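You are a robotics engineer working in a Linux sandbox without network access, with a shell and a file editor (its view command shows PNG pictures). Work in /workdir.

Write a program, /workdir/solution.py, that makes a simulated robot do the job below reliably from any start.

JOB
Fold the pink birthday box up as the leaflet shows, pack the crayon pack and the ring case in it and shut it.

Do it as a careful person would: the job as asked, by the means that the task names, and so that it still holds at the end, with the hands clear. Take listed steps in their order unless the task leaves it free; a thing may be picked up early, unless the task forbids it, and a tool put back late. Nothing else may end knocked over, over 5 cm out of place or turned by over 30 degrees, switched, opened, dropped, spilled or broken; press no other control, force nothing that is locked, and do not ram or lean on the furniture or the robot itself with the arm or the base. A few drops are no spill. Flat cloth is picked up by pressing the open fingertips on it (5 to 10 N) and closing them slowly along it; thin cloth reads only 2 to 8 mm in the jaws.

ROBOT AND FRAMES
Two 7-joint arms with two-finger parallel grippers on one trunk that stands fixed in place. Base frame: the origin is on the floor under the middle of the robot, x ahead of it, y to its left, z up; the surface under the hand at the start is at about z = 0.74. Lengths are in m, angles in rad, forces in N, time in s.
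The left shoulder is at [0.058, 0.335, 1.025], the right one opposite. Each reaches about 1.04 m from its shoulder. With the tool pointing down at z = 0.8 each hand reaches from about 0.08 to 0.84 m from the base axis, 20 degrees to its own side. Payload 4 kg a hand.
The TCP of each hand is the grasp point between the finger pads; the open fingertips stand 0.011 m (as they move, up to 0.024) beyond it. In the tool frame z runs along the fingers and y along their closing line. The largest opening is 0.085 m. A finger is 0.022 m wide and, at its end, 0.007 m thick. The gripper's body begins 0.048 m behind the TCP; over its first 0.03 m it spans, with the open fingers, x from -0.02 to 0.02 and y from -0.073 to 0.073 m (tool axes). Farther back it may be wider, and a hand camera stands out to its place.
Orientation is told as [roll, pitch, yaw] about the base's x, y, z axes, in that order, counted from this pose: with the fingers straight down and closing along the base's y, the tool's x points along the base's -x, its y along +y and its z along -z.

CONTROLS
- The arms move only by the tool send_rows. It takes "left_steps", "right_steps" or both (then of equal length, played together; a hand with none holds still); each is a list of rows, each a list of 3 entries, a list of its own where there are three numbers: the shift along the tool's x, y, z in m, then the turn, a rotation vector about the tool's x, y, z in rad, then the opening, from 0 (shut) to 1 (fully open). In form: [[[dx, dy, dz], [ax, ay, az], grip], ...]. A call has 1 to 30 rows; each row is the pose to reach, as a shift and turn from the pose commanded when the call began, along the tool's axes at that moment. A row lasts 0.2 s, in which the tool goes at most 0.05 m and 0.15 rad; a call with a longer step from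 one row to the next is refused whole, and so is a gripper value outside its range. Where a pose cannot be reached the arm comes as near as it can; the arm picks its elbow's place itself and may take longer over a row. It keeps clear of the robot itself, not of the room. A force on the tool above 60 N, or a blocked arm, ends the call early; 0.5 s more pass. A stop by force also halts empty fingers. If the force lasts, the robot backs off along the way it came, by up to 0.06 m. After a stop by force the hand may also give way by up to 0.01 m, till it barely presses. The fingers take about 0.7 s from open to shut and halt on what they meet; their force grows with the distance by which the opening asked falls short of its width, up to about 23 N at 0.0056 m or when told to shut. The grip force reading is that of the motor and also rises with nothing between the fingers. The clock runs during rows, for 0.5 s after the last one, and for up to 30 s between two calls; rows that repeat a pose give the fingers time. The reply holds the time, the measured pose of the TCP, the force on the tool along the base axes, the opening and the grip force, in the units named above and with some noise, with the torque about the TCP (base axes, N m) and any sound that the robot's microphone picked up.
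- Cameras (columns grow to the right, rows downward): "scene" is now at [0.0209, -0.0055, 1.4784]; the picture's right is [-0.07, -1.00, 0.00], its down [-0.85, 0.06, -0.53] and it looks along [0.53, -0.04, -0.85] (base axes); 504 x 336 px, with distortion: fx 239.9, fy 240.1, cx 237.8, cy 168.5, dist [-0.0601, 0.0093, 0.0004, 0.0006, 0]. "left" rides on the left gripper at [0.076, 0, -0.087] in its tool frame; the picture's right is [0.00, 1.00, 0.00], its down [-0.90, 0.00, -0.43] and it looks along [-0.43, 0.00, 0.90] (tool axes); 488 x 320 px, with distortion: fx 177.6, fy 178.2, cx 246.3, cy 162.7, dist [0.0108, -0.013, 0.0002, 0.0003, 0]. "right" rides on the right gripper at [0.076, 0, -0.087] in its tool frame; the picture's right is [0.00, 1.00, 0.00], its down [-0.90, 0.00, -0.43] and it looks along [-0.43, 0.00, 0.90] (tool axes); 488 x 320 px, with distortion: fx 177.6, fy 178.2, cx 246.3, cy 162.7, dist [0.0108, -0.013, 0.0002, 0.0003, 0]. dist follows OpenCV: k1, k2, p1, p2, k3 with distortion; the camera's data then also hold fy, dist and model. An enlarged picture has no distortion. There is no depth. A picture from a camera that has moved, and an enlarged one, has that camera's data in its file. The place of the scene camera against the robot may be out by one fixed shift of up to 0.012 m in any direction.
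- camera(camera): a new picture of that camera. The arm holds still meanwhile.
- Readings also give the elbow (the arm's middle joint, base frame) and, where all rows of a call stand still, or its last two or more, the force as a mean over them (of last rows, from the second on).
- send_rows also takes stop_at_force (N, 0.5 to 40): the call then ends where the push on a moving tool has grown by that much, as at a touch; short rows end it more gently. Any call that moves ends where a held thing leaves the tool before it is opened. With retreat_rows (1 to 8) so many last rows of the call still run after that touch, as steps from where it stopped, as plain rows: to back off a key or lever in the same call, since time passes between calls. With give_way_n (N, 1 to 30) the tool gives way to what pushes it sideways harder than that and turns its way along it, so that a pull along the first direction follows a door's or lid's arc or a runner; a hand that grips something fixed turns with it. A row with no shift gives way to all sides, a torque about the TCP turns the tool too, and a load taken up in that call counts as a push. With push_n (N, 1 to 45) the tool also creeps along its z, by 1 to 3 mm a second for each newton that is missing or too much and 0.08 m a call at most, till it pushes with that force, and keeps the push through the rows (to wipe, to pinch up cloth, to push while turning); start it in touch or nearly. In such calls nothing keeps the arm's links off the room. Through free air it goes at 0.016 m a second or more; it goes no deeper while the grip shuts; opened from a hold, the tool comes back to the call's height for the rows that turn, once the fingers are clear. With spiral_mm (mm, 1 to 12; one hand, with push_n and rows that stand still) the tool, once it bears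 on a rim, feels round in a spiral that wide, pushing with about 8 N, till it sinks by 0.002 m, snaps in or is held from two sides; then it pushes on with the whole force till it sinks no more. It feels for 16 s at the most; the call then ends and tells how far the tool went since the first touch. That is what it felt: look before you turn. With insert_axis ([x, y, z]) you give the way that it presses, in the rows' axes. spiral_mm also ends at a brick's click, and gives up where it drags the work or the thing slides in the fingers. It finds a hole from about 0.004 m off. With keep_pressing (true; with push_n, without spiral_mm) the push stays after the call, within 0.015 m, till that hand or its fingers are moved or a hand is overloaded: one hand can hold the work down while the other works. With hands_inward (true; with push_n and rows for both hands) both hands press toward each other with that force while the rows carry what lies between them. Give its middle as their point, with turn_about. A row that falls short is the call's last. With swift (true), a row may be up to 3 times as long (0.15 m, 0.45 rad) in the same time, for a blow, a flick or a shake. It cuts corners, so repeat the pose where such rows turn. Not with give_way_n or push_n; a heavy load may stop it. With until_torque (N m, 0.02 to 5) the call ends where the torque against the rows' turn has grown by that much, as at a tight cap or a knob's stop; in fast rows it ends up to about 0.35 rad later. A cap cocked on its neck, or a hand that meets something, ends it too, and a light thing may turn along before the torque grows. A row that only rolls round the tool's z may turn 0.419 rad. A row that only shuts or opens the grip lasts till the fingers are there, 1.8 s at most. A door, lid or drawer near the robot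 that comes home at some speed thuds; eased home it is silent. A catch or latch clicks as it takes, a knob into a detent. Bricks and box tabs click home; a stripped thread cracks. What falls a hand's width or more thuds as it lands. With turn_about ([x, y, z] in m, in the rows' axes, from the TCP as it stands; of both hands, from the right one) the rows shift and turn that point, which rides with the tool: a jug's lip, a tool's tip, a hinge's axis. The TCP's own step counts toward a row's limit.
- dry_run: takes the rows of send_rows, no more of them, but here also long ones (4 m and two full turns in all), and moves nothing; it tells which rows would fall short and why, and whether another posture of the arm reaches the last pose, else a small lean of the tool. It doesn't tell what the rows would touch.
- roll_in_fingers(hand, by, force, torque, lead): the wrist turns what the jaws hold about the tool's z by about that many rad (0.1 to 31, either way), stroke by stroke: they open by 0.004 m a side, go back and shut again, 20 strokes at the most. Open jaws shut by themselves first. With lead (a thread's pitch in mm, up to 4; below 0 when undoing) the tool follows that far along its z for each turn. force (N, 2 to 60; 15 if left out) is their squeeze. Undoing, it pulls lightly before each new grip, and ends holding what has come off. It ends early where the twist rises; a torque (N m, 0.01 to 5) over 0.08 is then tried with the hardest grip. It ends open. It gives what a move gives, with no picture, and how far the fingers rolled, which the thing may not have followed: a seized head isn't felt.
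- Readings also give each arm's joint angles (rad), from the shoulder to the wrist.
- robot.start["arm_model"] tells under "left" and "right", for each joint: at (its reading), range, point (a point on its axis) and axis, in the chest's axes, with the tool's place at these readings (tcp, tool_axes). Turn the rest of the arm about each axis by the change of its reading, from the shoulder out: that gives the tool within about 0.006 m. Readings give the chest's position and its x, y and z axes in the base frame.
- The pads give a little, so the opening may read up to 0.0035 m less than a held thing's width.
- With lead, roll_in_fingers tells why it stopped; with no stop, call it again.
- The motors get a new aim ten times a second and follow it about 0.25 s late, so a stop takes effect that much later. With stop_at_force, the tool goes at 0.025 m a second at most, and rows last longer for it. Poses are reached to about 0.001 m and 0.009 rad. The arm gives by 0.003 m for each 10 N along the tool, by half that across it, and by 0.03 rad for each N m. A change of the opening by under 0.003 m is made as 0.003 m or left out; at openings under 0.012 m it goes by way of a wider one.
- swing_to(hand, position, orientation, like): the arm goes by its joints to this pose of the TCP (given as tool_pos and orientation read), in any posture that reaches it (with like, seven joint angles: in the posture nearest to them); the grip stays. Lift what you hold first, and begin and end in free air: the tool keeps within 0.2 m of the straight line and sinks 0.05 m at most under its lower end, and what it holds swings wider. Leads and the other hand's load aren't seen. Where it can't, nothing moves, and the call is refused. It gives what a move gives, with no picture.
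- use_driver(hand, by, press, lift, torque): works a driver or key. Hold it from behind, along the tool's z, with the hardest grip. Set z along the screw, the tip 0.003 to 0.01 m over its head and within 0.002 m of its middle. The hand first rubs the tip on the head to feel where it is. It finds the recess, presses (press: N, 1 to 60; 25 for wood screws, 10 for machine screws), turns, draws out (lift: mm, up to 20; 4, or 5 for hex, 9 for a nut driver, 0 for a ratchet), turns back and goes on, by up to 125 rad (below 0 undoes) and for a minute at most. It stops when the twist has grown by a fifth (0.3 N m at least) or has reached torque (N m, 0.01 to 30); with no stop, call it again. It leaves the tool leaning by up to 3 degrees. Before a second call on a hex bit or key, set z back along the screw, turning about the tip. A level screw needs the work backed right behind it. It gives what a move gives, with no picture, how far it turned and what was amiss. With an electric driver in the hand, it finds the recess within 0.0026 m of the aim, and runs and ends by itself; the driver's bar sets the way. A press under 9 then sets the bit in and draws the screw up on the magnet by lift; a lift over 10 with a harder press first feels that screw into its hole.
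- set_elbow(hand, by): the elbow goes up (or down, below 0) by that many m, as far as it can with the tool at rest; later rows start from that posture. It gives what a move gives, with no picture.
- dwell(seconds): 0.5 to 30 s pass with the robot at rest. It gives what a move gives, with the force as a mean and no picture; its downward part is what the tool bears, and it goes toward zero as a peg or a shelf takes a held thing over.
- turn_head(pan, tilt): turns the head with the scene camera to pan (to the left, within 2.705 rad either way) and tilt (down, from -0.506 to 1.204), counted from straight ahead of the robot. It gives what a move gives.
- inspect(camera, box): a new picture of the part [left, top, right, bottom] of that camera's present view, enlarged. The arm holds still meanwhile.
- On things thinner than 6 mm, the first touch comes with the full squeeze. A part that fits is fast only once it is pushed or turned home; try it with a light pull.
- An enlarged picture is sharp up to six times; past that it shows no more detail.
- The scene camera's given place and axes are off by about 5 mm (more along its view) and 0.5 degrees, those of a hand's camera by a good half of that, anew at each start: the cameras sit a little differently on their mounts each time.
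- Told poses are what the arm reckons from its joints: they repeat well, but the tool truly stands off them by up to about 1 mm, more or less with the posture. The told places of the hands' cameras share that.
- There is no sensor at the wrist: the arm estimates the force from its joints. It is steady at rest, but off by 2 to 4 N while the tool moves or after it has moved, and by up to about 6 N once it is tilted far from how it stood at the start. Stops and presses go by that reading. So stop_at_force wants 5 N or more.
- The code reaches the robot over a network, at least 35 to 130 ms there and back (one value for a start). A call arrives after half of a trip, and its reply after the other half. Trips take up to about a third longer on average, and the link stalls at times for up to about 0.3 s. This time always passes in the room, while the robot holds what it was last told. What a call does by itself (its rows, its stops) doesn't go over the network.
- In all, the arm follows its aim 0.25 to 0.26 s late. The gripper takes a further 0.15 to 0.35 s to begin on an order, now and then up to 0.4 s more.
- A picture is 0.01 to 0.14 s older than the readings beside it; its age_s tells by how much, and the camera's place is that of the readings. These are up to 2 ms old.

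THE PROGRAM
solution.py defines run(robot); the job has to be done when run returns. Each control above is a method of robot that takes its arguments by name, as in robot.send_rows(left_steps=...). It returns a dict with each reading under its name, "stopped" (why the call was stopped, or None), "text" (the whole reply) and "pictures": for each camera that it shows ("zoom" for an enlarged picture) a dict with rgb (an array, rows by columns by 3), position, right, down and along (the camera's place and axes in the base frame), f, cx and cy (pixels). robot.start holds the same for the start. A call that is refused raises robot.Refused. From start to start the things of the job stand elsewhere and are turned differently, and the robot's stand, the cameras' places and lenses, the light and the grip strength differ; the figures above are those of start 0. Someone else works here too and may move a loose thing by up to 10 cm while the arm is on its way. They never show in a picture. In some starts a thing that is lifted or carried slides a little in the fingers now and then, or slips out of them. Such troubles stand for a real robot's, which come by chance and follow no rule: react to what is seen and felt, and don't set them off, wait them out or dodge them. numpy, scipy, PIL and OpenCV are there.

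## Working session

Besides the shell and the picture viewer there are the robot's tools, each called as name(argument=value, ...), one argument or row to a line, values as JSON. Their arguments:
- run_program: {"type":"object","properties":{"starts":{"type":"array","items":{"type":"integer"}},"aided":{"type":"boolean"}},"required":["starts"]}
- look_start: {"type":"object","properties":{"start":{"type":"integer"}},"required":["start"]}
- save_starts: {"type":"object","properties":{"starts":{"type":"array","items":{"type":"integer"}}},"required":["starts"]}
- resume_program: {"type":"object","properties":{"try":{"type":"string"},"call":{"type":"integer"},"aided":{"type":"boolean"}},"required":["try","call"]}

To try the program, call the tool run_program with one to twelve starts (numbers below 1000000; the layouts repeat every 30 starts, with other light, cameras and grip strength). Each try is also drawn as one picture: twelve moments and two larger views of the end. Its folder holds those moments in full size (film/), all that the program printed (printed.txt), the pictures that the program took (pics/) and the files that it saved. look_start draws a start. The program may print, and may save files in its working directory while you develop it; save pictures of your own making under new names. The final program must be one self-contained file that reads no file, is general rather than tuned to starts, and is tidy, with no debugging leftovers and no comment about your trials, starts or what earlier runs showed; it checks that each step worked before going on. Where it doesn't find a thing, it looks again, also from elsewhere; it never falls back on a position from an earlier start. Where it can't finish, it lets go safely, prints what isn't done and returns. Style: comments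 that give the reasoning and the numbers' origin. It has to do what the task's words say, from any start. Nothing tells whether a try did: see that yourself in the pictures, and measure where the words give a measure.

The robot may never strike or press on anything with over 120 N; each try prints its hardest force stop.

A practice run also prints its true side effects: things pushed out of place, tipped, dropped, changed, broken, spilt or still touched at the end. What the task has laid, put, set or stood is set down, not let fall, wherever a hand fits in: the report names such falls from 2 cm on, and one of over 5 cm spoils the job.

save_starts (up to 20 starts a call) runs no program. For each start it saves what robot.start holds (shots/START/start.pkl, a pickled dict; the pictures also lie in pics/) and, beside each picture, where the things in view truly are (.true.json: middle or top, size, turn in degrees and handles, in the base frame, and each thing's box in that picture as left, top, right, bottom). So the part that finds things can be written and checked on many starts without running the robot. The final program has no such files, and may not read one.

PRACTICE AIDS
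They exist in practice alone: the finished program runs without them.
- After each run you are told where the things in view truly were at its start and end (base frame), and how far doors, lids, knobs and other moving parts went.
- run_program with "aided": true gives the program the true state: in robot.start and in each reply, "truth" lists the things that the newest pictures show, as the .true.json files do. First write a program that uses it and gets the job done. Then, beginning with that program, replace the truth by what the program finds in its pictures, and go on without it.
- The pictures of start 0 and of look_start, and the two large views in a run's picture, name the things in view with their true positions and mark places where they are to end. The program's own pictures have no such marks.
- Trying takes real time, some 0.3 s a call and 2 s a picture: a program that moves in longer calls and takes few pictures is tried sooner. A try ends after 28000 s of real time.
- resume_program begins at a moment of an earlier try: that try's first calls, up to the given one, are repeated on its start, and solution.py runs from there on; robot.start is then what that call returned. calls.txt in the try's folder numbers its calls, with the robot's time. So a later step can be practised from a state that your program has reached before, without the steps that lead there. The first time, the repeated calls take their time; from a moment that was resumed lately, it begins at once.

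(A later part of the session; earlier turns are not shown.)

```bash
cd /workdir; cat src/p2_vision.py
```

```text
# ---------------------------------------------------------------------- seeing

PINK = 0.33     # ln(R/G) of the pink card less that of the table, whatever the light


class View:
    """One picture: its camera, and its colours as ratios against the table's."""

    def __init__(self, picture, camera, tint=None):
        self.camera = camera
        self.rgb = np.asarray(picture["rgb"])
        self.centre = np.array(picture["position"], float) * 1000
        self.axes = np.array([picture[key] for key in ("right", "down", "along")], float)
        self.focal = vec(picture["f"], picture.get("fy") or picture["f"])
        self.middle = vec(picture["cx"], picture["cy"])
        self.dist = picture.get("dist")
        smooth = cv2.GaussianBlur(self.rgb.astype(np.float32), (0, 0), 0.7)
        self.logs = np.log(smooth + 4)
        ratios = self.logs[..., [0, 2]] - self.logs[..., [1]]
        self.tint = self.table_tint(ratios) if tint is None else tint
        self.red, self.blue = np.moveaxis(ratios - self.tint, 2, 0)
        # Where red is clipped, the card is known by its blue, a fifth as strong.
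        clipped = np.clip((smooth[..., 0] - 243) / 8, 0, 1) * (smooth[..., 1] < 243)
        red = np.maximum(self.red, np.minimum(5 * self.blue, PINK) * clipped)
        # Brown and yellow are red too, but short of blue.
        self.pink = np.clip((red + 2 * np.minimum(self.blue, 0)) / PINK, 0, 1.6).astype(np.float32)

    def table_tint(self, ratios):
        """The table is the least red of the large things before the robot."""
        spots = np.mgrid[300:700:10, -200:350:10, TABLE:TABLE + 1].reshape(3, -1).T
        values = sample(ratios, self.project(spots, {}), np.nan)
        values = values[np.isfinite(values[:, 0])]
        if len(values) < 50:
            values = ratios.reshape(-1, 2)
        return np.median(values[values[:, 0] <= np.median(values[:, 0])], axis=0).astype(np.float32)

    def placed(self, state):
        """The camera's true place and axes; `state` holds how far it sits off the told ones."""
        error = [state.get((self.camera, i), 0.0) for i in range(6)]
        return self.centre + error[:3] @ self.axes, rotation(*error[3:]) @ self.axes

    def project(self, points, state):
        eye, axes = self.placed(state)
        seen = (np.asarray(points) - eye) @ axes.T
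        flat = seen[..., :2] / np.maximum(seen[..., 2:], 1.0)
        if self.dist is not None:
            k1, k2, p1, p2, k3 = self.dist
            x, y = flat[..., 0], flat[..., 1]
            r2 = np.minimum(x * x + y * y, 3.0)     # the lens model holds only within the picture
            gain = 1 + r2 * (k1 + r2 * (k2 + r2 * k3))
            flat = np.stack([x * gain + 2 * p1 * x * y + p2 * (r2 + 2 * x * x),
                             y * gain + 2 * p2 * x * y + p1 * (r2 + 2 * y * y)], -1)
        return flat * self.focal + self.middle

    def unproject(self, pixels, z, state):
        """Where the rays through these pixels meet the level z."""
        flat = (np.asarray(pixels, float).reshape(-1, 1, 2) - self.middle) / self.focal
        if self.dist is not None:
            flat = cv2.undistortPoints(flat, np.eye(3), np.array(self.dist, float))
        eye, axes = self.placed(state)
        rays = np.c_[flat[:, 0], np.ones(len(flat))] @ axes
        return eye + rays * (z - eye[2]) / np.minimum(rays[:, 2:], -1e-3)

    def scale(self, point, state):
        """Pixels to the mm at a point."""
        eye, axes = self.placed(state)
        return self.focal[0] / max((point - eye) @ axes[2], 50.0)

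    def from_above(self, image, state, fill=0.0):
        """An image of this view redrawn on the map of the table."""
        spots = np.dstack([MAP_SPOTS, np.full(MAP_SPOTS.shape[:2], TABLE)])
        pixels = self.project(spots, state)
        blur = 0.4 * CELL * self.scale(vec(450, 0, TABLE), state)
        return sample(cv2.GaussianBlur(image, (0, 0), blur), pixels, fill)


def sample(image, pixels, fill=0.0):
    pixels = np.asarray(pixels, np.float32)
    grid = pixels if pixels.ndim == 3 else pixels[None]
    values = cv2.remap(image.astype(np.float32), grid[..., 0], grid[..., 1], cv2.INTER_LINEAR,
                       borderMode=cv2.BORDER_CONSTANT, borderValue=(fill,) * 4)
    return values if pixels.ndim == 3 else values[0]


# A map of all that the arms can reach: rows run along the base's x, columns along its y.
CELL = 4.0
MAP_CORNER = vec(0, -640)
MAP_SPOTS = MAP_CORNER + CELL * np.moveaxis(np.mgrid[0:280, 0:320], 0, 2)


def map_of(polygons):
    """The map's cells under the convex hull of each polygon."""
    cells = np.zeros(MAP_SPOTS.shape[:2], np.uint8)
    for polygon in polygons:
        corners = np.round((np.asarray(polygon)[:, :2] - MAP_CORNER)[:, ::-1] / CELL * 16).astype(np.int32)
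        cv2.fillConvexPoly(cells, cv2.convexHull(corners), 1, shift=4)
    return cells > 0


def cell_at(point):
    cell = np.round((np.asarray(point)[:2] - MAP_CORNER) / CELL).astype(int)
    return tuple(np.clip(cell, 0, np.array(MAP_SPOTS.shape[:2]) - 1))


def distance_to(cells):
    return CELL * cv2.distanceTransform((~cells).astype(np.uint8), cv2.DIST_L2, 5)


def card_model():
    """The panels as prisms to cast rays at, and points every 5 mm along their edges."""
    planes = np.tile(vec(0, 0, 1, HALF_CARD), (len(PANELS), 9, 1))   # normal and offset
    planes[:, 1, 2] = -1
    is_pink = np.ones(planes.shape[:2], bool)
    owners, points, tangents = [], [], []
    for k, (name, (_, _, outline)) in enumerate(PANELS.items()):
        creases = [child[:2] for parent, _, child in PANELS.values() if parent == name] + [outline[:2]]
        for i, (a, b) in enumerate(zip(outline, np.roll(outline, -1, axis=0))):
            length = np.linalg.norm(b - a)
            along = (b - a) / length
            out = vec(along[1], -along[0])
            out *= np.sign(out @ (a - outline.mean(axis=0)))
            planes[k, 2 + i] = *out, 0, out @ a
            # A crease is pink all round; a cut edge shows the grey of the flutes.
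            is_pink[k, 2 + i] = any(np.abs((ends - a) @ out).max() < 0.1 for ends in creases)
            for t in np.arange(length % 5 / 2 + 2.5, length - 2, 5):
                for face in (-HALF_CARD, HALF_CARD):
                    owners.append(k)
                    points.append([*(a + t * along), face])
                    tangents.append([*along, 0])
    return planes, is_pink, np.array(owners), np.array(points), np.array(tangents)


PLANES, PLANE_IS_PINK, OWNERS, EDGE_POINTS, EDGE_TANGENTS = card_model()


def panel_numbers(names):
    return [k for k, name in enumerate(PANELS) if name in names]


def edge_points(state, chosen):
    axes, origins = panel_frames(state)
    owners = OWNERS[chosen]
    return (np.einsum("nij,nj->ni", axes[owners], EDGE_POINTS[chosen]) + origins[owners],
            np.einsum("nij,nj->ni", axes[owners], EDGE_TANGENTS[chosen]))


def cast(eye, rays, state, present):
    """How far each ray runs till it meets one of the panels `present`, and if it meets pink."""
    axes, origins = panel_frames(state)
    reach, pink = np.full(len(rays), np.inf), np.zeros(len(rays), bool)
    for k in panel_numbers(present):
        normals = PLANES[k, :, :3] @ axes[k].T
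        slope = rays @ normals.T + 1e-9
        meets = (PLANES[k, :, 3] - normals @ (eye - origins[k])) / slope
        entries = np.where(slope < 0, meets, -np.inf)
        entry = entries.max(axis=1)
        hit = (entry < np.where(slope > 0, meets, np.inf).min(axis=1)) & (entry < reach) & (entry > 0)
        reach[hit] = entry[hit]
        pink[hit] = PLANE_IS_PINK[k, entries[hit].argmax(axis=1)]
    return reach, pink


def expected_edges(view, state, present, wanted):
    """Edge points of the panels `wanted` that should show as a border of pink in the view.

    Gives their numbers, their pixels and the unit normals that point out of the pink.
    """
    chosen = np.flatnonzero(np.isin(OWNERS, panel_numbers(wanted)))
    points, tangents = edge_points(state, chosen)
    eye, _ = view.placed(state)
    reach = np.linalg.norm(points - eye, axis=1)
    aside = np.cross(tangents, points - eye)
    aside /= np.linalg.norm(aside, axis=1, keepdims=True) + 1e-9
    # Rays pass this far to either side: a thinner line would be lost in the blur.
    gap = max(0.9, 1.2 / view.scale(points.mean(axis=0), state))
    (far_a, pink_a), (far_b, pink_b) = (
        cast(eye, (points + s * gap * aside - eye) / reach[:, None], state, present) for s in (1, -1))
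    in_sight = np.minimum(far_a, far_b) > reach - 12
    # Of the two rims of a cut edge only the one at the border counts.
    (_, near_a), (_, near_b) = (
        cast(eye, (points + s * 0.2 * aside - eye) / reach[:, None], state, present) for s in (1, -1))
    pixels = view.project(points, state)
    inside = ((pixels > 3) & (pixels < vec(*view.pink.shape[::-1]) - 4)).all(axis=1)
    keep = (pink_a != pink_b) & (near_a == pink_a) & (near_b == pink_b) & in_sight & inside
    along = view.project(points + tangents, state) - pixels
    normals = along[:, ::-1] * (1, -1) / (np.linalg.norm(along, axis=1, keepdims=True) + 1e-9)
    outward = view.project(points + aside * np.where(pink_a, -1, 1)[:, None], state) - pixels
    normals *= np.sign((normals * outward).sum(axis=1))[:, None]
    return chosen[keep], pixels[keep], normals[keep]


def measure_edges(view, pixels, normals, span):
    """Offset and height of the steepest fall of pink within `span` pixels along each normal."""
    if not len(pixels):
        return np.zeros(0), np.zeros(0)
    steps = np.arange(-np.ceil(span) - 2, np.ceil(span) + 2.1, 0.5)
    profile = sample(view.pink, pixels[:, None] + steps[None, :, None] * normals[:, None], np.nan)
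    fall = np.nan_to_num(profile[:, :-6] - profile[:, 6:])
    steps = steps[3:-3]
    best = (fall * (1 - 0.3 * (steps / steps[-1]) ** 2))[:, 1:-1].argmax(axis=1) + 1
    before, peak, after = (fall[np.arange(len(fall)), best + i] for i in (-1, 0, 1))
    vertex = np.clip((after - before) / (2 * np.maximum(2 * peak - before - after, 1e-3)), -1, 1)
    return steps[best] + 0.5 * vertex, peak


def fit_box(views, state, spreads, spans, present=PANELS):
    """Fit the entries of `state` named in `spreads` to the borders of pink in the views.

    `spreads` tells how far each entry may be off; `spans` (mm) how far to seek in each round.
    Gives the new state and, for each view, the share of the expected borders that were found.
    """
    names = list(spreads)
    prior = np.array([state.get(name, 0.0) for name in names])
    stiffness = np.array([spreads[name] ** -2.0 for name in names])
    state = {**state, **dict(zip(names, prior))}
    for span in spans:
        matrix = np.diag(stiffness)
        pull = stiffness * (prior - [state[name] for name in names])
        shares = []
        for view in views:
            chosen, pixels, normals = expected_edges(view, state, present, present)
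            scale = view.scale(vec(state["x"], state["y"], TABLE), state)
            offsets, heights = measure_edges(view, pixels, normals, max(span * scale, 1.5))
            misses = offsets / scale
            shares.append(((heights > 0.2) & (np.abs(misses) < max(1.5, 1 / scale))).sum() / (len(chosen) + 5))
            # Neighbouring points share their errors, so each counts as known to 1.5 mm only.
            weights = np.clip(heights / 0.3 - 0.5, 0, 1) / (1 + (3 * misses / span) ** 2) / 1.5 ** 2
            slopes = np.zeros((len(chosen), len(names)))
            for i, name in enumerate(names):
                nudged = {**state, name: state[name] + 0.01}
                moved = view.project(edge_points(nudged, chosen)[0], nudged) - pixels
                slopes[:, i] = (moved * normals).sum(axis=1) / scale / 0.01
            matrix += slopes.T @ (slopes * weights[:, None])
            pull += slopes.T @ (weights * misses)
        for name, change in zip(names, np.linalg.solve(matrix, pull)):
            state[name] += change
    return state, shares


def edge_support(view, state, present, wanted):
    """Count of expected borders that are there, less a part of those that are not."""
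    _, pixels, normals = expected_edges(view, state, present, wanted)
    offsets, heights = measure_edges(view, pixels, normals, 1.5)
    return (np.clip(heights / 0.4, 0, 1) * np.exp(-(offsets / 2.5) ** 2) - 0.3).sum()


def locate_box(view, state, yaws):
    """The pose at which the box's silhouette best covers the pink on the map."""
    seen = np.minimum(view.from_above(view.pink, state, 0.4), 1) - 0.5
    eye, _ = view.placed(state)
    best = -np.inf
    for yaw in yaws:
        shadows = [eye + (corners - eye) * (TABLE - eye[2]) / (corners[:, 2:] - eye[2])
                   for corners in panel_corners({**state, "yaw": yaw})]
        inside = map_of(shadows)
        pattern = 2 * inside - (distance_to(inside) < 25).astype(np.float32)
        top, left = (where.min() for where in np.nonzero(pattern))
        pattern = pattern[pattern.any(axis=1)][:, pattern.any(axis=0)].astype(np.float32)
        _, score, _, (column, row) = cv2.minMaxLoc(cv2.matchTemplate(seen, pattern, cv2.TM_CCORR))
        if score > best:
            best = score
            found = {"x": state["x"] + CELL * (row - top), "y": state["y"] + CELL * (column - left), "yaw": yaw}
    return {**state, **found}


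POSE_SPREADS = {"x": 30.0, "y": 30.0, "yaw": 10.0}


def fit_creases(view, state, creases):
    """Fit the box's pose by its other panels, try each of `creases` at every angle, then fit all.

    Gives the new state and the share of the expected borders that were found.
    """
    moved = carried_by(creases)
    present = [name for name in PANELS if name not in moved]
    state, _ = fit_box([view], state, POSE_SPREADS, (10, 6, 4), present)
    for name in PANELS:
        if name in moved:
            present.append(name)
        if name in creases:
            angles = np.arange(-36.0 if "ear" in name else 0.0, 130, 3)
            state[name] = max(angles, key=lambda angle: edge_support(view, {**state, name: angle}, present, [name]))
    standing = [name for name in CREASES if name in creases or abs(state[name]) > 10]
    state, (share,) = fit_box([view], state, {**POSE_SPREADS, **dict.fromkeys(standing, 3.0)}, (4, 3, 2))
    return state, share


def calibrate(views, state):
    """Find how each camera sits on its mount, with the flat blank as the target.

    A hand camera's error turns with its hand, so views from two opposite headings fix
    the blank in the arms' frame; the blank in turn fixes the scene camera.
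    Gives the new state, or None if no hand camera saw the blank from both headings.
    """
    poses = {}
    for view in views:
        guess = locate_box(view, state, state["yaw"] + np.arange(-4, 5, 2))
        guess, (share,) = fit_box([view], guess, POSE_SPREADS, (10, 6, 4, 4))
        if share > 0.25 and np.hypot(guess["x"] - state["x"], guess["y"] - state["y"]) < 40:
            poses[view] = vec(guess["x"], guess["y"], guess["yaw"])
    cameras = [view.camera for view in poses]
    if "scene" not in cameras or max(cameras.count(hand) for hand in HANDS) < 2:
        return None
    pose = np.mean([pose for view, pose in poses.items() if view.camera != "scene"], axis=0)
    scene = list(poses)[cameras.index("scene")]
    state = {**state, **dict(zip(POSE_SPREADS, pose))}
    for i, shift in enumerate(scene.axes[:, :2] @ (pose - poses[scene])[:2]):
        state["scene", i] = state.get(("scene", i), 0.0) + shift
    spreads = dict(POSE_SPREADS)
    for camera in sorted(set(cameras)):
        # The told errors: some 5 + 12 mm and 0.5 degrees for the scene camera, less for a hand's.
        for i, spread in enumerate([20] * 3 + [1] * 3 if camera == "scene" else [3] * 3 + [0.35] * 3):
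            spreads[camera, i] = spread
    state, shares = fit_box(list(poses), state, spreads, (10, 8, 5, 4, 3, 2, 2))
    return state if min(shares) > 0.25 else None


def thing_corners(name, place):
    """Corners of a thing that lies flat; `place` is its x, y, yaw and the height that it lies on."""
    length, width, height, radius = SIZES[name]
    outline = [(sx * (length / 2 - radius) + radius * cos(a), sy * (width / 2 - radius) + radius * sin(a))
               for sx, sy, first in ((1, 1, 0), (-1, 1, 90), (-1, -1, 180), (1, -1, 270))
               for a in (first, first + 45, first + 90)]
    outline = outline @ planar(place[2]).T + place[:2]
    return np.array([[*corner, TABLE + place[3] + z] for corner in outline for z in (0, height)])


def find_thing(view, name, state, base=0.0):
    """The place of a thing and the misfit (mm) of its outline, or None.

    The pack is yellow and the case dark red; each patch of that colour and of about
    the right size is compared with the silhouette that the thing would have there.
    """
    length, width, height, _ = SIZES[name]
    if name == "crayon pack":
        masks = [(view.blue < level) & (view.red > 0) for level in (-0.3, -0.5)]
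    else:   # the inside of the box is deep red too, hence the second level
        masks = [(view.red > level) & (view.blue < 0.35) & (view.blue > -0.35) for level in (0.5, 0.72)]
    ways = heading(np.arange(0, 360, 15))
    size = 2 * int(2 * view.scale(vec(450, 0, TABLE), state)) + 1
    best = None
    for mask in masks:
        mask = cv2.medianBlur(mask.astype(np.uint8), size)
        mask = cv2.morphologyEx(mask, cv2.MORPH_CLOSE, np.ones((size + 2, size + 2), np.uint8))
        for contour in cv2.findContours(mask, cv2.RETR_EXTERNAL, cv2.CHAIN_APPROX_SIMPLE)[0]:
            hull = cv2.convexHull(contour)[:, 0]
            flat = view.unproject(hull, TABLE + base + height / 2, state)[:, :2].astype(np.float32)
            if not 0.5 < cv2.contourArea(flat) / (length * width) < 2.2:
                continue
            middle, sides, yaw = cv2.minAreaRect(flat)
            scale = view.scale(vec(*middle, TABLE), state)
            seen = (hull @ ways).max(axis=0) + 0.5

            def misfit(guess):
                pixels = view.project(thing_corners(name, vec(*guess[:3], base)), state)
                return np.append(((pixels @ ways).max(axis=0) - seen) / scale + guess[3], 2 * guess[3])

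            yaw += 90 * (sides[0] < sides[1])
            fit = min((least_squares(misfit, [*middle, yaw + turn, 0], loss="soft_l1") for turn in (-15, 15)),
                      key=lambda fit: fit.cost)
            error = np.abs(fit.fun).mean()
            if best is None or error < best[1]:
                best = vec(*fit.x[:3], base), error
    return best


def table_map(view, state, covered):
    """The map's cells that are bare table or lie under the things in `covered`.

    The floor has much the table's colour, so the table is the even surface that
    spreads from round those things without crossing an edge.
    """
    logs = cv2.GaussianBlur(view.from_above(view.logs, state, np.nan), (0, 0), 0.7)
    slope = np.hypot(*np.gradient(logs, axis=(0, 1))).max(axis=2)
    colour = np.hypot(view.from_above(view.red, state), view.from_above(view.blue, state))
    away = distance_to(covered)
    grain = np.nanmedian(slope[(away > 30) & (away < 80)])
    uneven = ~((slope < max(0.01, 2.5 * grain)) & (colour < 0.08))
    # Specks of grain are no edges.
    _, labels, sizes, _ = cv2.connectedComponentsWithStats(uneven.astype(np.uint8))
    uneven &= sizes[labels, cv2.CC_STAT_AREA] > 12
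    _, labels = cv2.connectedComponents((distance_to(uneven) > 8).astype(np.uint8))
    touching = np.bincount(labels[away < 40], minlength=labels.max() + 1)
    touching[0] = 0
    table = (distance_to(touching[labels] > 0.1 * touching.max()) <= 12) | covered
    # Shadows leave gaps round the things.
    table |= (away < 50) & (distance_to(distance_to(table) > 30) > 30)
    return cut_at_table_edges(table, covered)


def cut_at_table_edges(table, covered):
    """The table is a rectangle: its edges run on straight where the floor makes them fade."""
    border = table & (distance_to(~table) < 1.5 * CELL)
    inward = np.dstack(np.gradient(cv2.GaussianBlur(table.astype(np.float32), (0, 0), 2)))[border]
    facing = np.degrees(np.arctan2(-inward[:, 1], -inward[:, 0]))
    spots, things = MAP_SPOTS[border], MAP_SPOTS[covered]

    def stretches(angle):
        """Offset and length of the straight borders that face this way, beyond the things."""
        offsets = np.sort(spots[np.abs(nearest(facing - angle, 0)) < 15] @ heading(angle))
        offsets = offsets[offsets > np.percentile(things @ heading(angle), 95)]
        return offsets + 2 * CELL, CELL * (np.searchsorted(offsets, offsets + 2 * CELL) - np.arange(len(offsets)))

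    front = max(np.arange(120, 240, 0.5), key=lambda angle: stretches(angle)[1].max(initial=0))
    for angle in (front - 90, front, front + 90):
        offsets, lengths = stretches(angle)
        edge = offsets[lengths > max(120, 0.5 * lengths.max(initial=0))].min(initial=np.inf)
        table = table & (MAP_SPOTS @ heading(angle) <= edge)
    return table
```

```bash
cd /workdir; cat src/p3_arms.py src/p4_eyes.py
```

```text
# ------------------------------------------------------------------------ arms

# A pose is seven numbers: the middle of the fingertips (x, y, height over the table), the
# hand's yaw, how far its wrist leans toward x and toward y, and the opening. A frame is
# an x, y and yaw on the table. At yaw 180 the hand's camera is on the side of +x.
YAW, LEAN, OPENING = 3, slice(4, 6), 6
BASE = vec(0, 0, 0)
FULL = 85.0                         # largest opening
DOWN = np.diag([-1.0, 1.0, -1.0])   # the tool's axes at orientation zero
CLEAR = 110.0                       # fingertips at this height pass over the open box
ARM_POSTURE = [-0.43, 0.66, -0.95, 1.64, 0.62, 1.1, -0.8]   # elbow up, last joint mid-range


def finger_length(opening):
    """How far the fingertips stand beyond the TCP: 11 when open, 24 when shut, on an arc."""
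    return np.sqrt(57.5 ** 2 - (opening / 2 - 5.6) ** 2) - 33


def tool_axes(pose):
    return rotation(-pose[5], pose[4], 0) @ rotation(0, 0, pose[YAW]) @ DOWN


def tool_point(pose):
    return pose[:3] + (0, 0, TABLE) - tool_axes(pose)[:, 2] * finger_length(pose[OPENING])


def in_base(pose, frame):
    turn = planar(frame[2])
    return vec(*(frame[:2] + turn @ pose[:2]), pose[2], pose[YAW] + frame[2], *(turn @ pose[LEAN]), pose[OPENING])


def shifted(pose, x=0.0, y=0.0, z=0.0):
    return pose + (x, y, z, 0, 0, 0, 0)


def at_height(pose, z):
    return shifted(pose, z=z - pose[2])


def opened(pose, opening):
    return vec(*pose[:OPENING], opening)


def rest_pose(hand):
    """Beside the work and out of the scene camera's way."""
    return vec(400, -SIGN[hand] * 370, 150, 180, 0, 0, 0)


def within_reach(hand, pose):
    """The wrist is 310 behind the TCP; the elbow lets it be 265 to 715 from the shoulder.

    The last joint's range gives the range of yaws. Both are taken with a margin,
    and the hand keeps off the side where the other one rests.
    """
    wrist = tool_point(pose) - 310 * tool_axes(pose)[:, 2]
    span = np.linalg.norm(wrist - (58, -SIGN[hand] * 335, 1025))
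    return 295 < span < 690 and 20 < pose[YAW] < 270 and SIGN[hand] * pose[1] < 170


def rows_between(start, poses, step, turn):
    """Poses along the path, at most `step` mm and `turn` degrees apart."""
    rows = []
    for pose in poses:
        change = pose - start
        way = max(np.linalg.norm(change[:3]), 1.05 * np.linalg.norm(tool_point(pose) - tool_point(start)))
        count = int(np.ceil(max(1, way / step, np.linalg.norm(change[3:6]) / turn, abs(change[OPENING]) / 20)))
        rows += [start + change * (i + 1) / count for i in range(count)]
        start = pose
    return rows


class Arms:
    """Moves the hands along paths of poses and keeps the pose last commanded."""

    def __init__(self, robot):
        self.robot = robot
        self.reading = robot.start
        self.clicks = 0
        self.pose = {hand: vec(0, 0, 0, 0, 0, 0, min(self.width(hand), FULL)) for hand in HANDS}
        self.pose = {hand: self.measured(hand) for hand in HANDS}

    def call(self, control, **arguments):
        try:
            reply = getattr(self.robot, control)(**arguments)
        except self.robot.Refused as refusal:
            raise Trouble(f"{control} was refused: {refusal}") from None
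        self.reading = {**self.reading, **reply}
        self.clicks += str(reply.get("heard")).count("click")
        return reply

    def width(self, hand):
        return 1000 * self.reading[f"{hand}_width"]

    def push(self, hand):
        """The force with which the hand presses down."""
        return self.reading[f"{hand}_contact_force"][2]

    def measured(self, hand):
        """The pose as read, with the opening as commanded."""
        last = self.pose[hand]
        axes = Rotation.from_euler("xyz", self.reading[f"{hand}_orientation"]).as_matrix() @ DOWN
        tips = 1000 * np.array(self.reading[f"{hand}_tool_pos"]) + axes[:, 2] * finger_length(last[OPENING])
        lean = -np.degrees(axes[:2, 2] / np.sinc(np.arccos(min(-axes[2, 2], 1)) / np.pi))
        turned = rotation(lean[1], -lean[0], 0) @ axes @ DOWN
        yaw = nearest(np.degrees(np.arctan2(turned[1, 0], turned[0, 0])), last[YAW])
        return vec(*tips - (0, 0, TABLE), yaw, *lean, last[OPENING])

    def swing_to_rest(self, hand):
        pose = opened(rest_pose(hand), self.pose[hand][OPENING])
        self.call("swing_to", hand=hand, position=(tool_point(pose) / 1000).tolist(), like=ARM_POSTURE,
                  orientation=Rotation.from_matrix(tool_axes(pose) @ DOWN).as_euler("xyz").tolist())
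        self.pose[hand] = pose

    def steps(self, hand, rows):
        point, axes = tool_point(self.pose[hand]), tool_axes(self.pose[hand])
        return [[(axes.T @ (tool_point(row) - point) / 1000).tolist(),
                 Rotation.from_matrix(axes.T @ tool_axes(row)).as_rotvec().tolist(),
                 float(np.clip(row[OPENING] / FULL, 0, 1))] for row in rows]

    def move(self, paths, frame=BASE, step=35.0, turn=7.5, carrying=False):
        """Play the hands' paths together; a row of at most `step` mm lasts 0.2 s."""
        rows = {hand: rows_between(self.pose[hand], [in_base(pose, frame) for pose in path], step, turn)
                for hand, path in paths.items()}
        for _ in range(20):
            count = max(map(len, rows.values()))
            if not count:
                return
            rows = {hand: path + path[-1:] * (count - len(path)) for hand, path in rows.items()}
            reply = self.call("send_rows", **{f"{hand}_steps": self.steps(hand, path[:30])
                                              for hand, path in rows.items()})
            short = any("approached" in key for key in reply)
            if not reply["stopped"] and not short:
                self.pose.update({hand: path[:30][-1] for hand, path in rows.items()})
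                rows = {hand: path[30:] for hand, path in rows.items()}
                continue
            # After a stop or a row that fell short, both hands go on from where they stand.
            rows = {hand: rows.get(hand, [self.pose[hand]] * count) for hand in HANDS}
            self.pose = {hand: self.measured(hand) for hand in HANDS}
            if short or carrying or "held thing" not in reply["stopped"]:
                raise Trouble(reply["stopped"] or "a pose was out of reach")
            # Card that slides off a finger reads as a lost load, and is no reason to end a fold.
            done = int(re.search(r"row (\d+)", reply["stopped"]).group(1)) - 1
            lead = {}
            for hand, path in rows.items():
                self.pose[hand][OPENING] = path[done][OPENING]
                self.pose[hand] = self.measured(hand)
                lead[hand] = rows_between(self.pose[hand], [path[done]], 8, turn)
            count = max(map(len, lead.values()))
            rows = {hand: lead[hand] + lead[hand][-1:] * (count - len(lead[hand])) + path[done + 1:]
                    for hand, path in rows.items()}
        raise Trouble("the arms were stopped again and again")

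    def withdraw(self):
        """Let go, rise straight up and go to rest."""
        holding = {hand: [opened(pose, min(self.width(hand) + 20, FULL))] * 4
                   for hand, pose in self.pose.items() if self.width(hand) > pose[OPENING] + 2}
        if holding:
            self.move(holding)
        self.move({hand: [at_height(pose, max(pose[2], CLEAR))] for hand, pose in self.pose.items()})
        self.move({hand: [rest_pose(hand)] for hand in HANDS}, step=45)
# ------------------------------------------------------------------------ eyes

HEAD_TILT = 1.03        # rad; centres the scene camera on the near half of the table


class Eyes:
    """Keeps the state of the box and of the cameras' mounts up to date from pictures."""

    def __init__(self, arms):
        self.arms = arms
        self.state = {"x": 500.0, "y": 0.0, "yaw": -90.0, **dict.fromkeys(CREASES, 0.0)}
        self.tints = {}
        self.scene = None

    @property
    def frame(self):
        return vec(self.state["x"], self.state["y"], self.state["yaw"])

    def look(self, camera="scene"):
        picture = self.arms.call("camera", camera=camera)["pictures"][camera]
        view = View(picture, camera, self.tints.get(camera))
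        self.tints[camera] = view.tint
        if camera == "scene":
            self.scene = view
        return view

    def close_up(self, points):
        """An enlarged view of these points and what lies round them."""
        pixels = self.scene.project(points, self.state)
        middle = (pixels.min(axis=0) + pixels.max(axis=0)) / 2
        half = np.maximum(np.ptp(pixels, axis=0) / 2 + 8, 30)
        box = np.clip([middle - half, middle + half], 0, self.scene.pink.shape[::-1])
        picture = self.arms.call("inspect", camera="scene", box=box.ravel().tolist())["pictures"]["zoom"]
        return View(picture, "scene", self.scene.tint)

    def survey(self, x, y, turn=0):
        """Views from both hands, held high to either side of a spot."""
        x, y = np.clip(x, 350, 560), np.clip(y, -100, 100)
        self.arms.move({hand: [vec(x, y - SIGN[hand] * 170, 200, 160 + turn, 0, 0, FULL)] for hand in HANDS}, step=45)
        return [self.look(hand) for hand in HANDS]

    def views(self):
        """The scene camera's view and, for as long as more are asked for, views from elsewhere."""
        yield self.look()
        for x in (380, 560):
            views = self.survey(x, 0, -90)
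            self.arms.withdraw()
            yield from views
        for pan in (0.6, -0.6):
            self.arms.call("turn_head", pan=pan, tilt=HEAD_TILT)
            view = self.look()
            self.arms.call("turn_head", pan=0, tilt=HEAD_TILT)
            ahead = self.look()
            yield from (view, ahead)

    def find_box(self):
        for view in self.views():
            state = locate_box(view, self.state, range(-270, 90, 4))
            state, (share,) = fit_box([view], state, POSE_SPREADS, (12, 8, 5, 3, 3))
            if share > 0.3:
                self.state = state
                return
        raise GiveUp("the box is nowhere to be seen")

    def calibrate(self):
        """Find the flat blank, and with it the errors of the cameras' mounts."""
        for _ in range(3):
            self.find_box()
            before = self.frame
            views = self.survey(*before[:2], 90) + self.survey(*before[:2], -90)
            self.arms.withdraw()
            self.find_box()
            if np.abs(self.frame - before).max() < 3:
                state = calibrate(views + [self.close_up(np.vstack(panel_corners(self.state)))], self.state)
                if state:
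                    self.state = state
                    return
        raise GiveUp("the cameras do not agree on where the blank lies")

    def fit(self, creases):
        """The state in a new close-up, and how much of it shows; `creases` may stand at any angle."""
        view = self.close_up(np.vstack([corners for angle in (0, 90) for corners in
                                        panel_corners({**self.state, **dict.fromkeys(creases, angle)})]
                                       + panel_corners(self.state)))
        return fit_creases(view, self.state, creases)

    def measure(self, *creases):
        """Update the box's pose and these creases; seek the box anew if it is not where it was."""
        state, share = self.fit(creases)
        if share < 0.35:
            self.find_box()
            state, share = self.fit(creases)
        self.state = state

    def confirm(self):
        """With the hands over the box: it must still lie where it was."""
        state, share = self.fit(())
        if share < 0.2 or np.hypot(state["x"] - self.state["x"], state["y"] - self.state["y"]) > 8:
            raise Trouble("the box is not where it was")
        self.state = state

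    def spot(self, view, name):
        """The place of a thing in this view, or None."""
        found = find_thing(view, name, self.state)
        if found and map_of(panel_corners(self.state))[cell_at(found[0])]:
            found = find_thing(view, name, self.state, 2 * HALF_CARD)
        return found[0] if found and found[1] < 3.5 else None

    def find(self, name):
        for view in self.views():
            place = self.spot(view, name)
            if place is not None:
                return place
        raise GiveUp(f"the {name} is nowhere to be seen")

    def refind(self, name, place, hand):
        """With the hand over a thing: its exact place, which must be near the known one."""
        for look in (lambda: self.look(hand), lambda: self.close_up(thing_corners(name, place))):
            found = self.spot(look(), name)
            if found is not None and np.linalg.norm(found[:2] - place[:2]) < 25:
                return found
        raise Trouble(f"the {name} is not where it was")
```

```bash
cd /workdir; cat src/p5_plan.py src/dev.py
```

```text
# -------------------------------------------------------------------- planning

# The box is worked on with its lid pointing 28 degrees to the robot's right. There both
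# hands reach every panel, and the right hand gets behind the raised lid.
WORK_YAW = -118.0
WORK_SPOTS = [(x, y) for x in (400, 420, 440) for y in (10, -15, 35, 60)]


def posed(state, frame):
    return {**state, **dict(zip(POSE_SPREADS, frame))}


def room_needed(state, goal):
    """The cells that the box sweeps on its way to `goal`, and that folding takes there."""
    start = vec(state["x"], state["y"], state["yaw"])
    way = [panel_corners(posed(state, start + (goal - start) * t)) for t in np.linspace(0, 1, 8)]
    swept = [np.vstack(pair) for one, following in zip(way, way[1:]) for pair in zip(one, following)]
    flat = panel_corners(posed(dict.fromkeys(CREASES, 0.0), goal))
    # A finger that goes under a panel's edge comes down outside it.
    fingers = np.array([(-148, 0), (148, 0), (-135, 193), (135, 193), (0, 298), (0, -188)])
    return map_of(swept + flat + [goal[:2] + fingers @ planar(goal[2]).T])


def is_in_the_way(name, place, room):
    return distance_to(room)[map_of([thing_corners(name, place)])].min(initial=np.inf) < 14


def grip_pose(name, place, yaw, lean):
    """The pads hold the lower part of the thing; a lean about their axis keeps them flat on it."""
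    return vec(*place[:2], place[3] + SIZES[name][2] / 3, yaw % 360, *lean * heading(yaw), FULL - 3)


def grips(name, place, table):
    """Cost, hand, yaw and lean of the grips that take a thing across its width, the plainest first."""
    length, width, _, _ = SIZES[name]
    off_table = distance_to(table)
    found = []
    for hand in HANDS:
        for yaw in place[2] + np.arange(0, 360, 90 if length == width else 180):
            for lean in (0, 12, -12, 24, -24):
                pose = grip_pose(name, place, yaw, lean)
                if within_reach(hand, pose):
                    # The camera stands out 100 from the fingers; what is not table may be in its way.
                    risk = off_table[cell_at(place[:2] - 100 * heading(yaw))]
                    cost = 3 * abs(lean) + risk + 0.1 * abs(pose[YAW] - 160) + 0.1 * SIGN[hand] * place[1]
                    found.append((cost, hand, pose[YAW], lean))
    return sorted(found)


def parking(name, place, taken, table):
    """Cost, grip and place for setting a thing aside: near by, well on the table and not far back."""
    radius = np.hypot(*SIZES[name][:2]) / 2
    inset = distance_to(~table)
    free = (distance_to(taken) > radius + 22) & (inset > 42)
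    costs = (0.3 * np.linalg.norm(MAP_SPOTS - place[:2], axis=2) + 2 * np.maximum(75 - inset, 0)
             + np.maximum(MAP_SPOTS[..., 0] - 600, 0))
    order = np.argsort(costs[free])[:3000:5]
    options = [(np.inf, None, None)]
    for effort, hand, yaw, lean in grips(name, place, table):
        for cost, spot in zip(costs[free][order], MAP_SPOTS[free][order]):
            goal = vec(*spot, place[2], 0)
            if effort + cost > options[-1][0]:
                break
            if all(within_reach(hand, grip_pose(name, goal, yaw, each)) for each in (lean, 0)):
                options.append((effort + cost, (hand, yaw, lean), goal))
                break
    return options[-1]


def cells_taken(room, places, but):
    return room | map_of([thing_corners(name, place) for name, place in places.items() if name != but])


def choose_workplace(state, places, table):
    """The pose for the box that has most table under it and needs fewest things moved."""
    off_table = distance_to(table) > 8
    costs = {}
    for spot in WORK_SPOTS:
        goal = vec(*spot, WORK_YAW)
        corners = dict(zip(PANELS, panel_corners(posed(state, goal))))
        # Stiff creases carry the front panels over the table's edge; the rest is pressed on.
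        cost = np.linalg.norm(goal[:2] - WORK_SPOTS[0]) + sum(
            (map_of([corners[name]]) & off_table).sum() * (0.03 if "front" in name or name in ROLL else 2)
            for name in PANELS)
        room = room_needed(state, goal)
        for name, place in places.items():
            if is_in_the_way(name, place, room):
                cost += 20 + min(parking(name, place, cells_taken(room, places, name), table)[0], 1000) / 2
        costs[spot] = cost
    return vec(*min(costs, key=costs.get), WORK_YAW)


# ================================================================= development harness
import pickle, time, traceback
np.set_printoptions(precision=1, suppress=True, linewidth=220)
DEV = dict(n=0, T={}, seen={}, k=0)
TR = open("trace.txt", "w", buffering=1)
def short(k): return "".join(w[0] for w in k.split())
def tname(n): return n.replace("pink birthday box", "").replace("lid wing", "wing").replace("lid flap", "flap").strip() or "box"
def take(rep):
    for t in rep.get("truth") or []: DEV["T"][tname(t["name"])] = dict(t, n=DEV["n"])
def true_frame():
    b = DEV["T"].get("box")
    return None if b is None else vec(b["centre"][0] * 1000, b["centre"][1] * 1000, b["yaw"])
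_call = Arms.call
def call(self, control, **kw):
    DEV["n"] += 1
    rep = _call(self, control, **kw); take(rep)
    job = DEV["job"]; fr = job.eyes.frame; B = rotation(0, 0, fr[2]); out = []
    if control == "send_rows":
        for h in HANDS:
            if f"{h}_steps" in kw or abs(self.push(h)) > 6:
                p = self.measured(h); f = B.T @ vec(*self.reading[f"{h}_contact_force"])
                out.append("%s %s F%s w%.1f" % (h[0], np.round(B.T @ (p[:3] - (*fr[:2], 0))), np.round(f), self.width(h)))
    for k, t in DEV["T"].items():
        if t["n"] != DEV["n"]: continue
        if "now" in t and k in PANELS:
            if abs(t["now"] - DEV["seen"].get(k, 0)) > 1.9: out.append("%s=%.0f" % (short(k), t["now"])); DEV["seen"][k] = t["now"]
        elif k in ("box", "crayon pack", "ring case") and "centre" in t:
            v = vec(*vec(*t["centre"]) * 1000, t["yaw"], t.get("tilt", 0)); old = DEV["seen"].get(k)
            if old is None or np.abs(v - old).max() > 1.9: out.append("%s@%s" % (short(k), np.round(v))); DEV["seen"][k] = v
    extra = {k: v for k, v in rep.items() if (k == "stopped" and v) or k == "heard" or "approached" in k}
    print(DEV["n"], "%.0f" % rep.get("t", 0), "" if control == "send_rows" else control, *out, str(extra)[:200] if extra else "", file=TR)
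    if extra and list(extra) != ["heard"] or "thud" in str(extra): print("  !", DEV["n"], str(extra)[:130])
    return rep
Arms.call = call
def dump(tag, *data):
    DEV["k"] += 1
    pickle.dump((data, {k: t for k, t in DEV["T"].items()}, DEV["n"]), open("%s_%03d.pkl" % (tag, DEV["n"]), "wb"))
def vdata(v): return dict(camera=v.camera, tint=v.tint, picture=dict(rgb=v.rgb, position=v.centre / 1000, right=v.axes[0], down=v.axes[1], along=v.axes[2], f=v.focal[0], fy=v.focal[1], cx=v.middle[0], cy=v.middle[1], dist=v.dist))
_fc = fit_creases
def fit_creases(view, state, creases):
    new, share = _fc(view, state, creases)
    dump("fit", vdata(view), state, list(creases)); tf = true_frame()
    msg = "share %.2f " % share + " ".join("%s=%.0f" % (short(k), new[k]) for k in creases)
    if tf is not None and DEV["T"]["box"]["n"] == DEV["n"]:
        e = vec(new["x"], new["y"], new["yaw"]) - tf
        errs = {short(k): round(new[k] - DEV["T"][k]["now"]) for k in CREASES if k in DEV["T"] and DEV["T"][k]["n"] == DEV["n"] and abs(new[k] - DEV["T"][k]["now"]) > 4}
        msg += " err %s %s" % (e, errs or "")
        if np.abs(e).max() > 3 or any(abs(v) > 8 and k not in ("wt", "iw") for k, v in errs.items()): print("  ? fit", DEV["n"], msg)
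    print("    fit", msg, file=TR)
    return new, share
_ft = find_thing
def find_thing(view, name, state, base=0.0):
    r = _ft(view, name, state, base); t = DEV["T"].get(name)
    if not base: dump("thing" + name[0], vdata(view), state, name)
    msg = "%s %s %s" % (view.camera, name, r and (np.round(r[0]), round(r[1], 1)))
    if r and t: msg += " err %s" % vec(*r[0][:2] - vec(*t["centre"][:2]) * 1000, nearest(r[0][2] - t["yaw"], 0, 180 if name[0] == "c" else 90))
    print("    thing", msg, file=TR)
    return r
_cal = calibrate
def calibrate(views, state):
    dump("cal", [vdata(v) for v in views], state)
    r = _cal(views, state); tf = true_frame()
    print("cal", r and tf is not None and vec(r["x"], r["y"], r["yaw"]) - tf)
    return r
def run(robot):
    job = DEV["job"] = Job(robot); take(robot.start); first = 0; saved = {}
    if RESUME:
        saved = pickle.load(open("/workdir/runs/%s/state.pkl" % RESUME[0], "rb"))
        first, job.arms.pose, d, e = saved[RESUME[1]]; job.__dict__.update(d); job.eyes.__dict__.update(e); DEV["n"] = RESUME[1]
        job.eyes.look()
    for i, (what, step) in enumerate(job.steps()):
        if i < first: continue
        if i >= LAST: break
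        saved[DEV["n"]] = pickle.loads(pickle.dumps((i, job.arms.pose, {k: v for k, v in job.__dict__.items() if k not in ("arms", "eyes")}, dict(state=job.eyes.state, tints=job.eyes.tints))))
        pickle.dump(saved, open("state.pkl", "wb")); n = DEV["n"]
        print("==", i, what, file=TR)
        try: step()
        except Exception as e:
            print("FAILED", n, what, repr(e))
            if not isinstance(e, (GiveUp, Trouble)): print(traceback.format_exc()[-700:])
            break
        A = {k: t["now"] for k, t in DEV["T"].items() if "now" in t and k in PANELS}; old = DEV.get("A", {})
        print(n, what.split(" the ")[-1], *("%s=%.0f" % (short(k), v) for k, v in A.items() if abs(v - old.get(k, 0)) > 2.5), "k%.2f" % job.kept if job.kept != DEV.get("kept") else "", end=" | ")
        DEV["A"] = A; DEV["kept"] = job.kept
    print("t=%.0f" % job.arms.reading["t"], DEV["n"])
```

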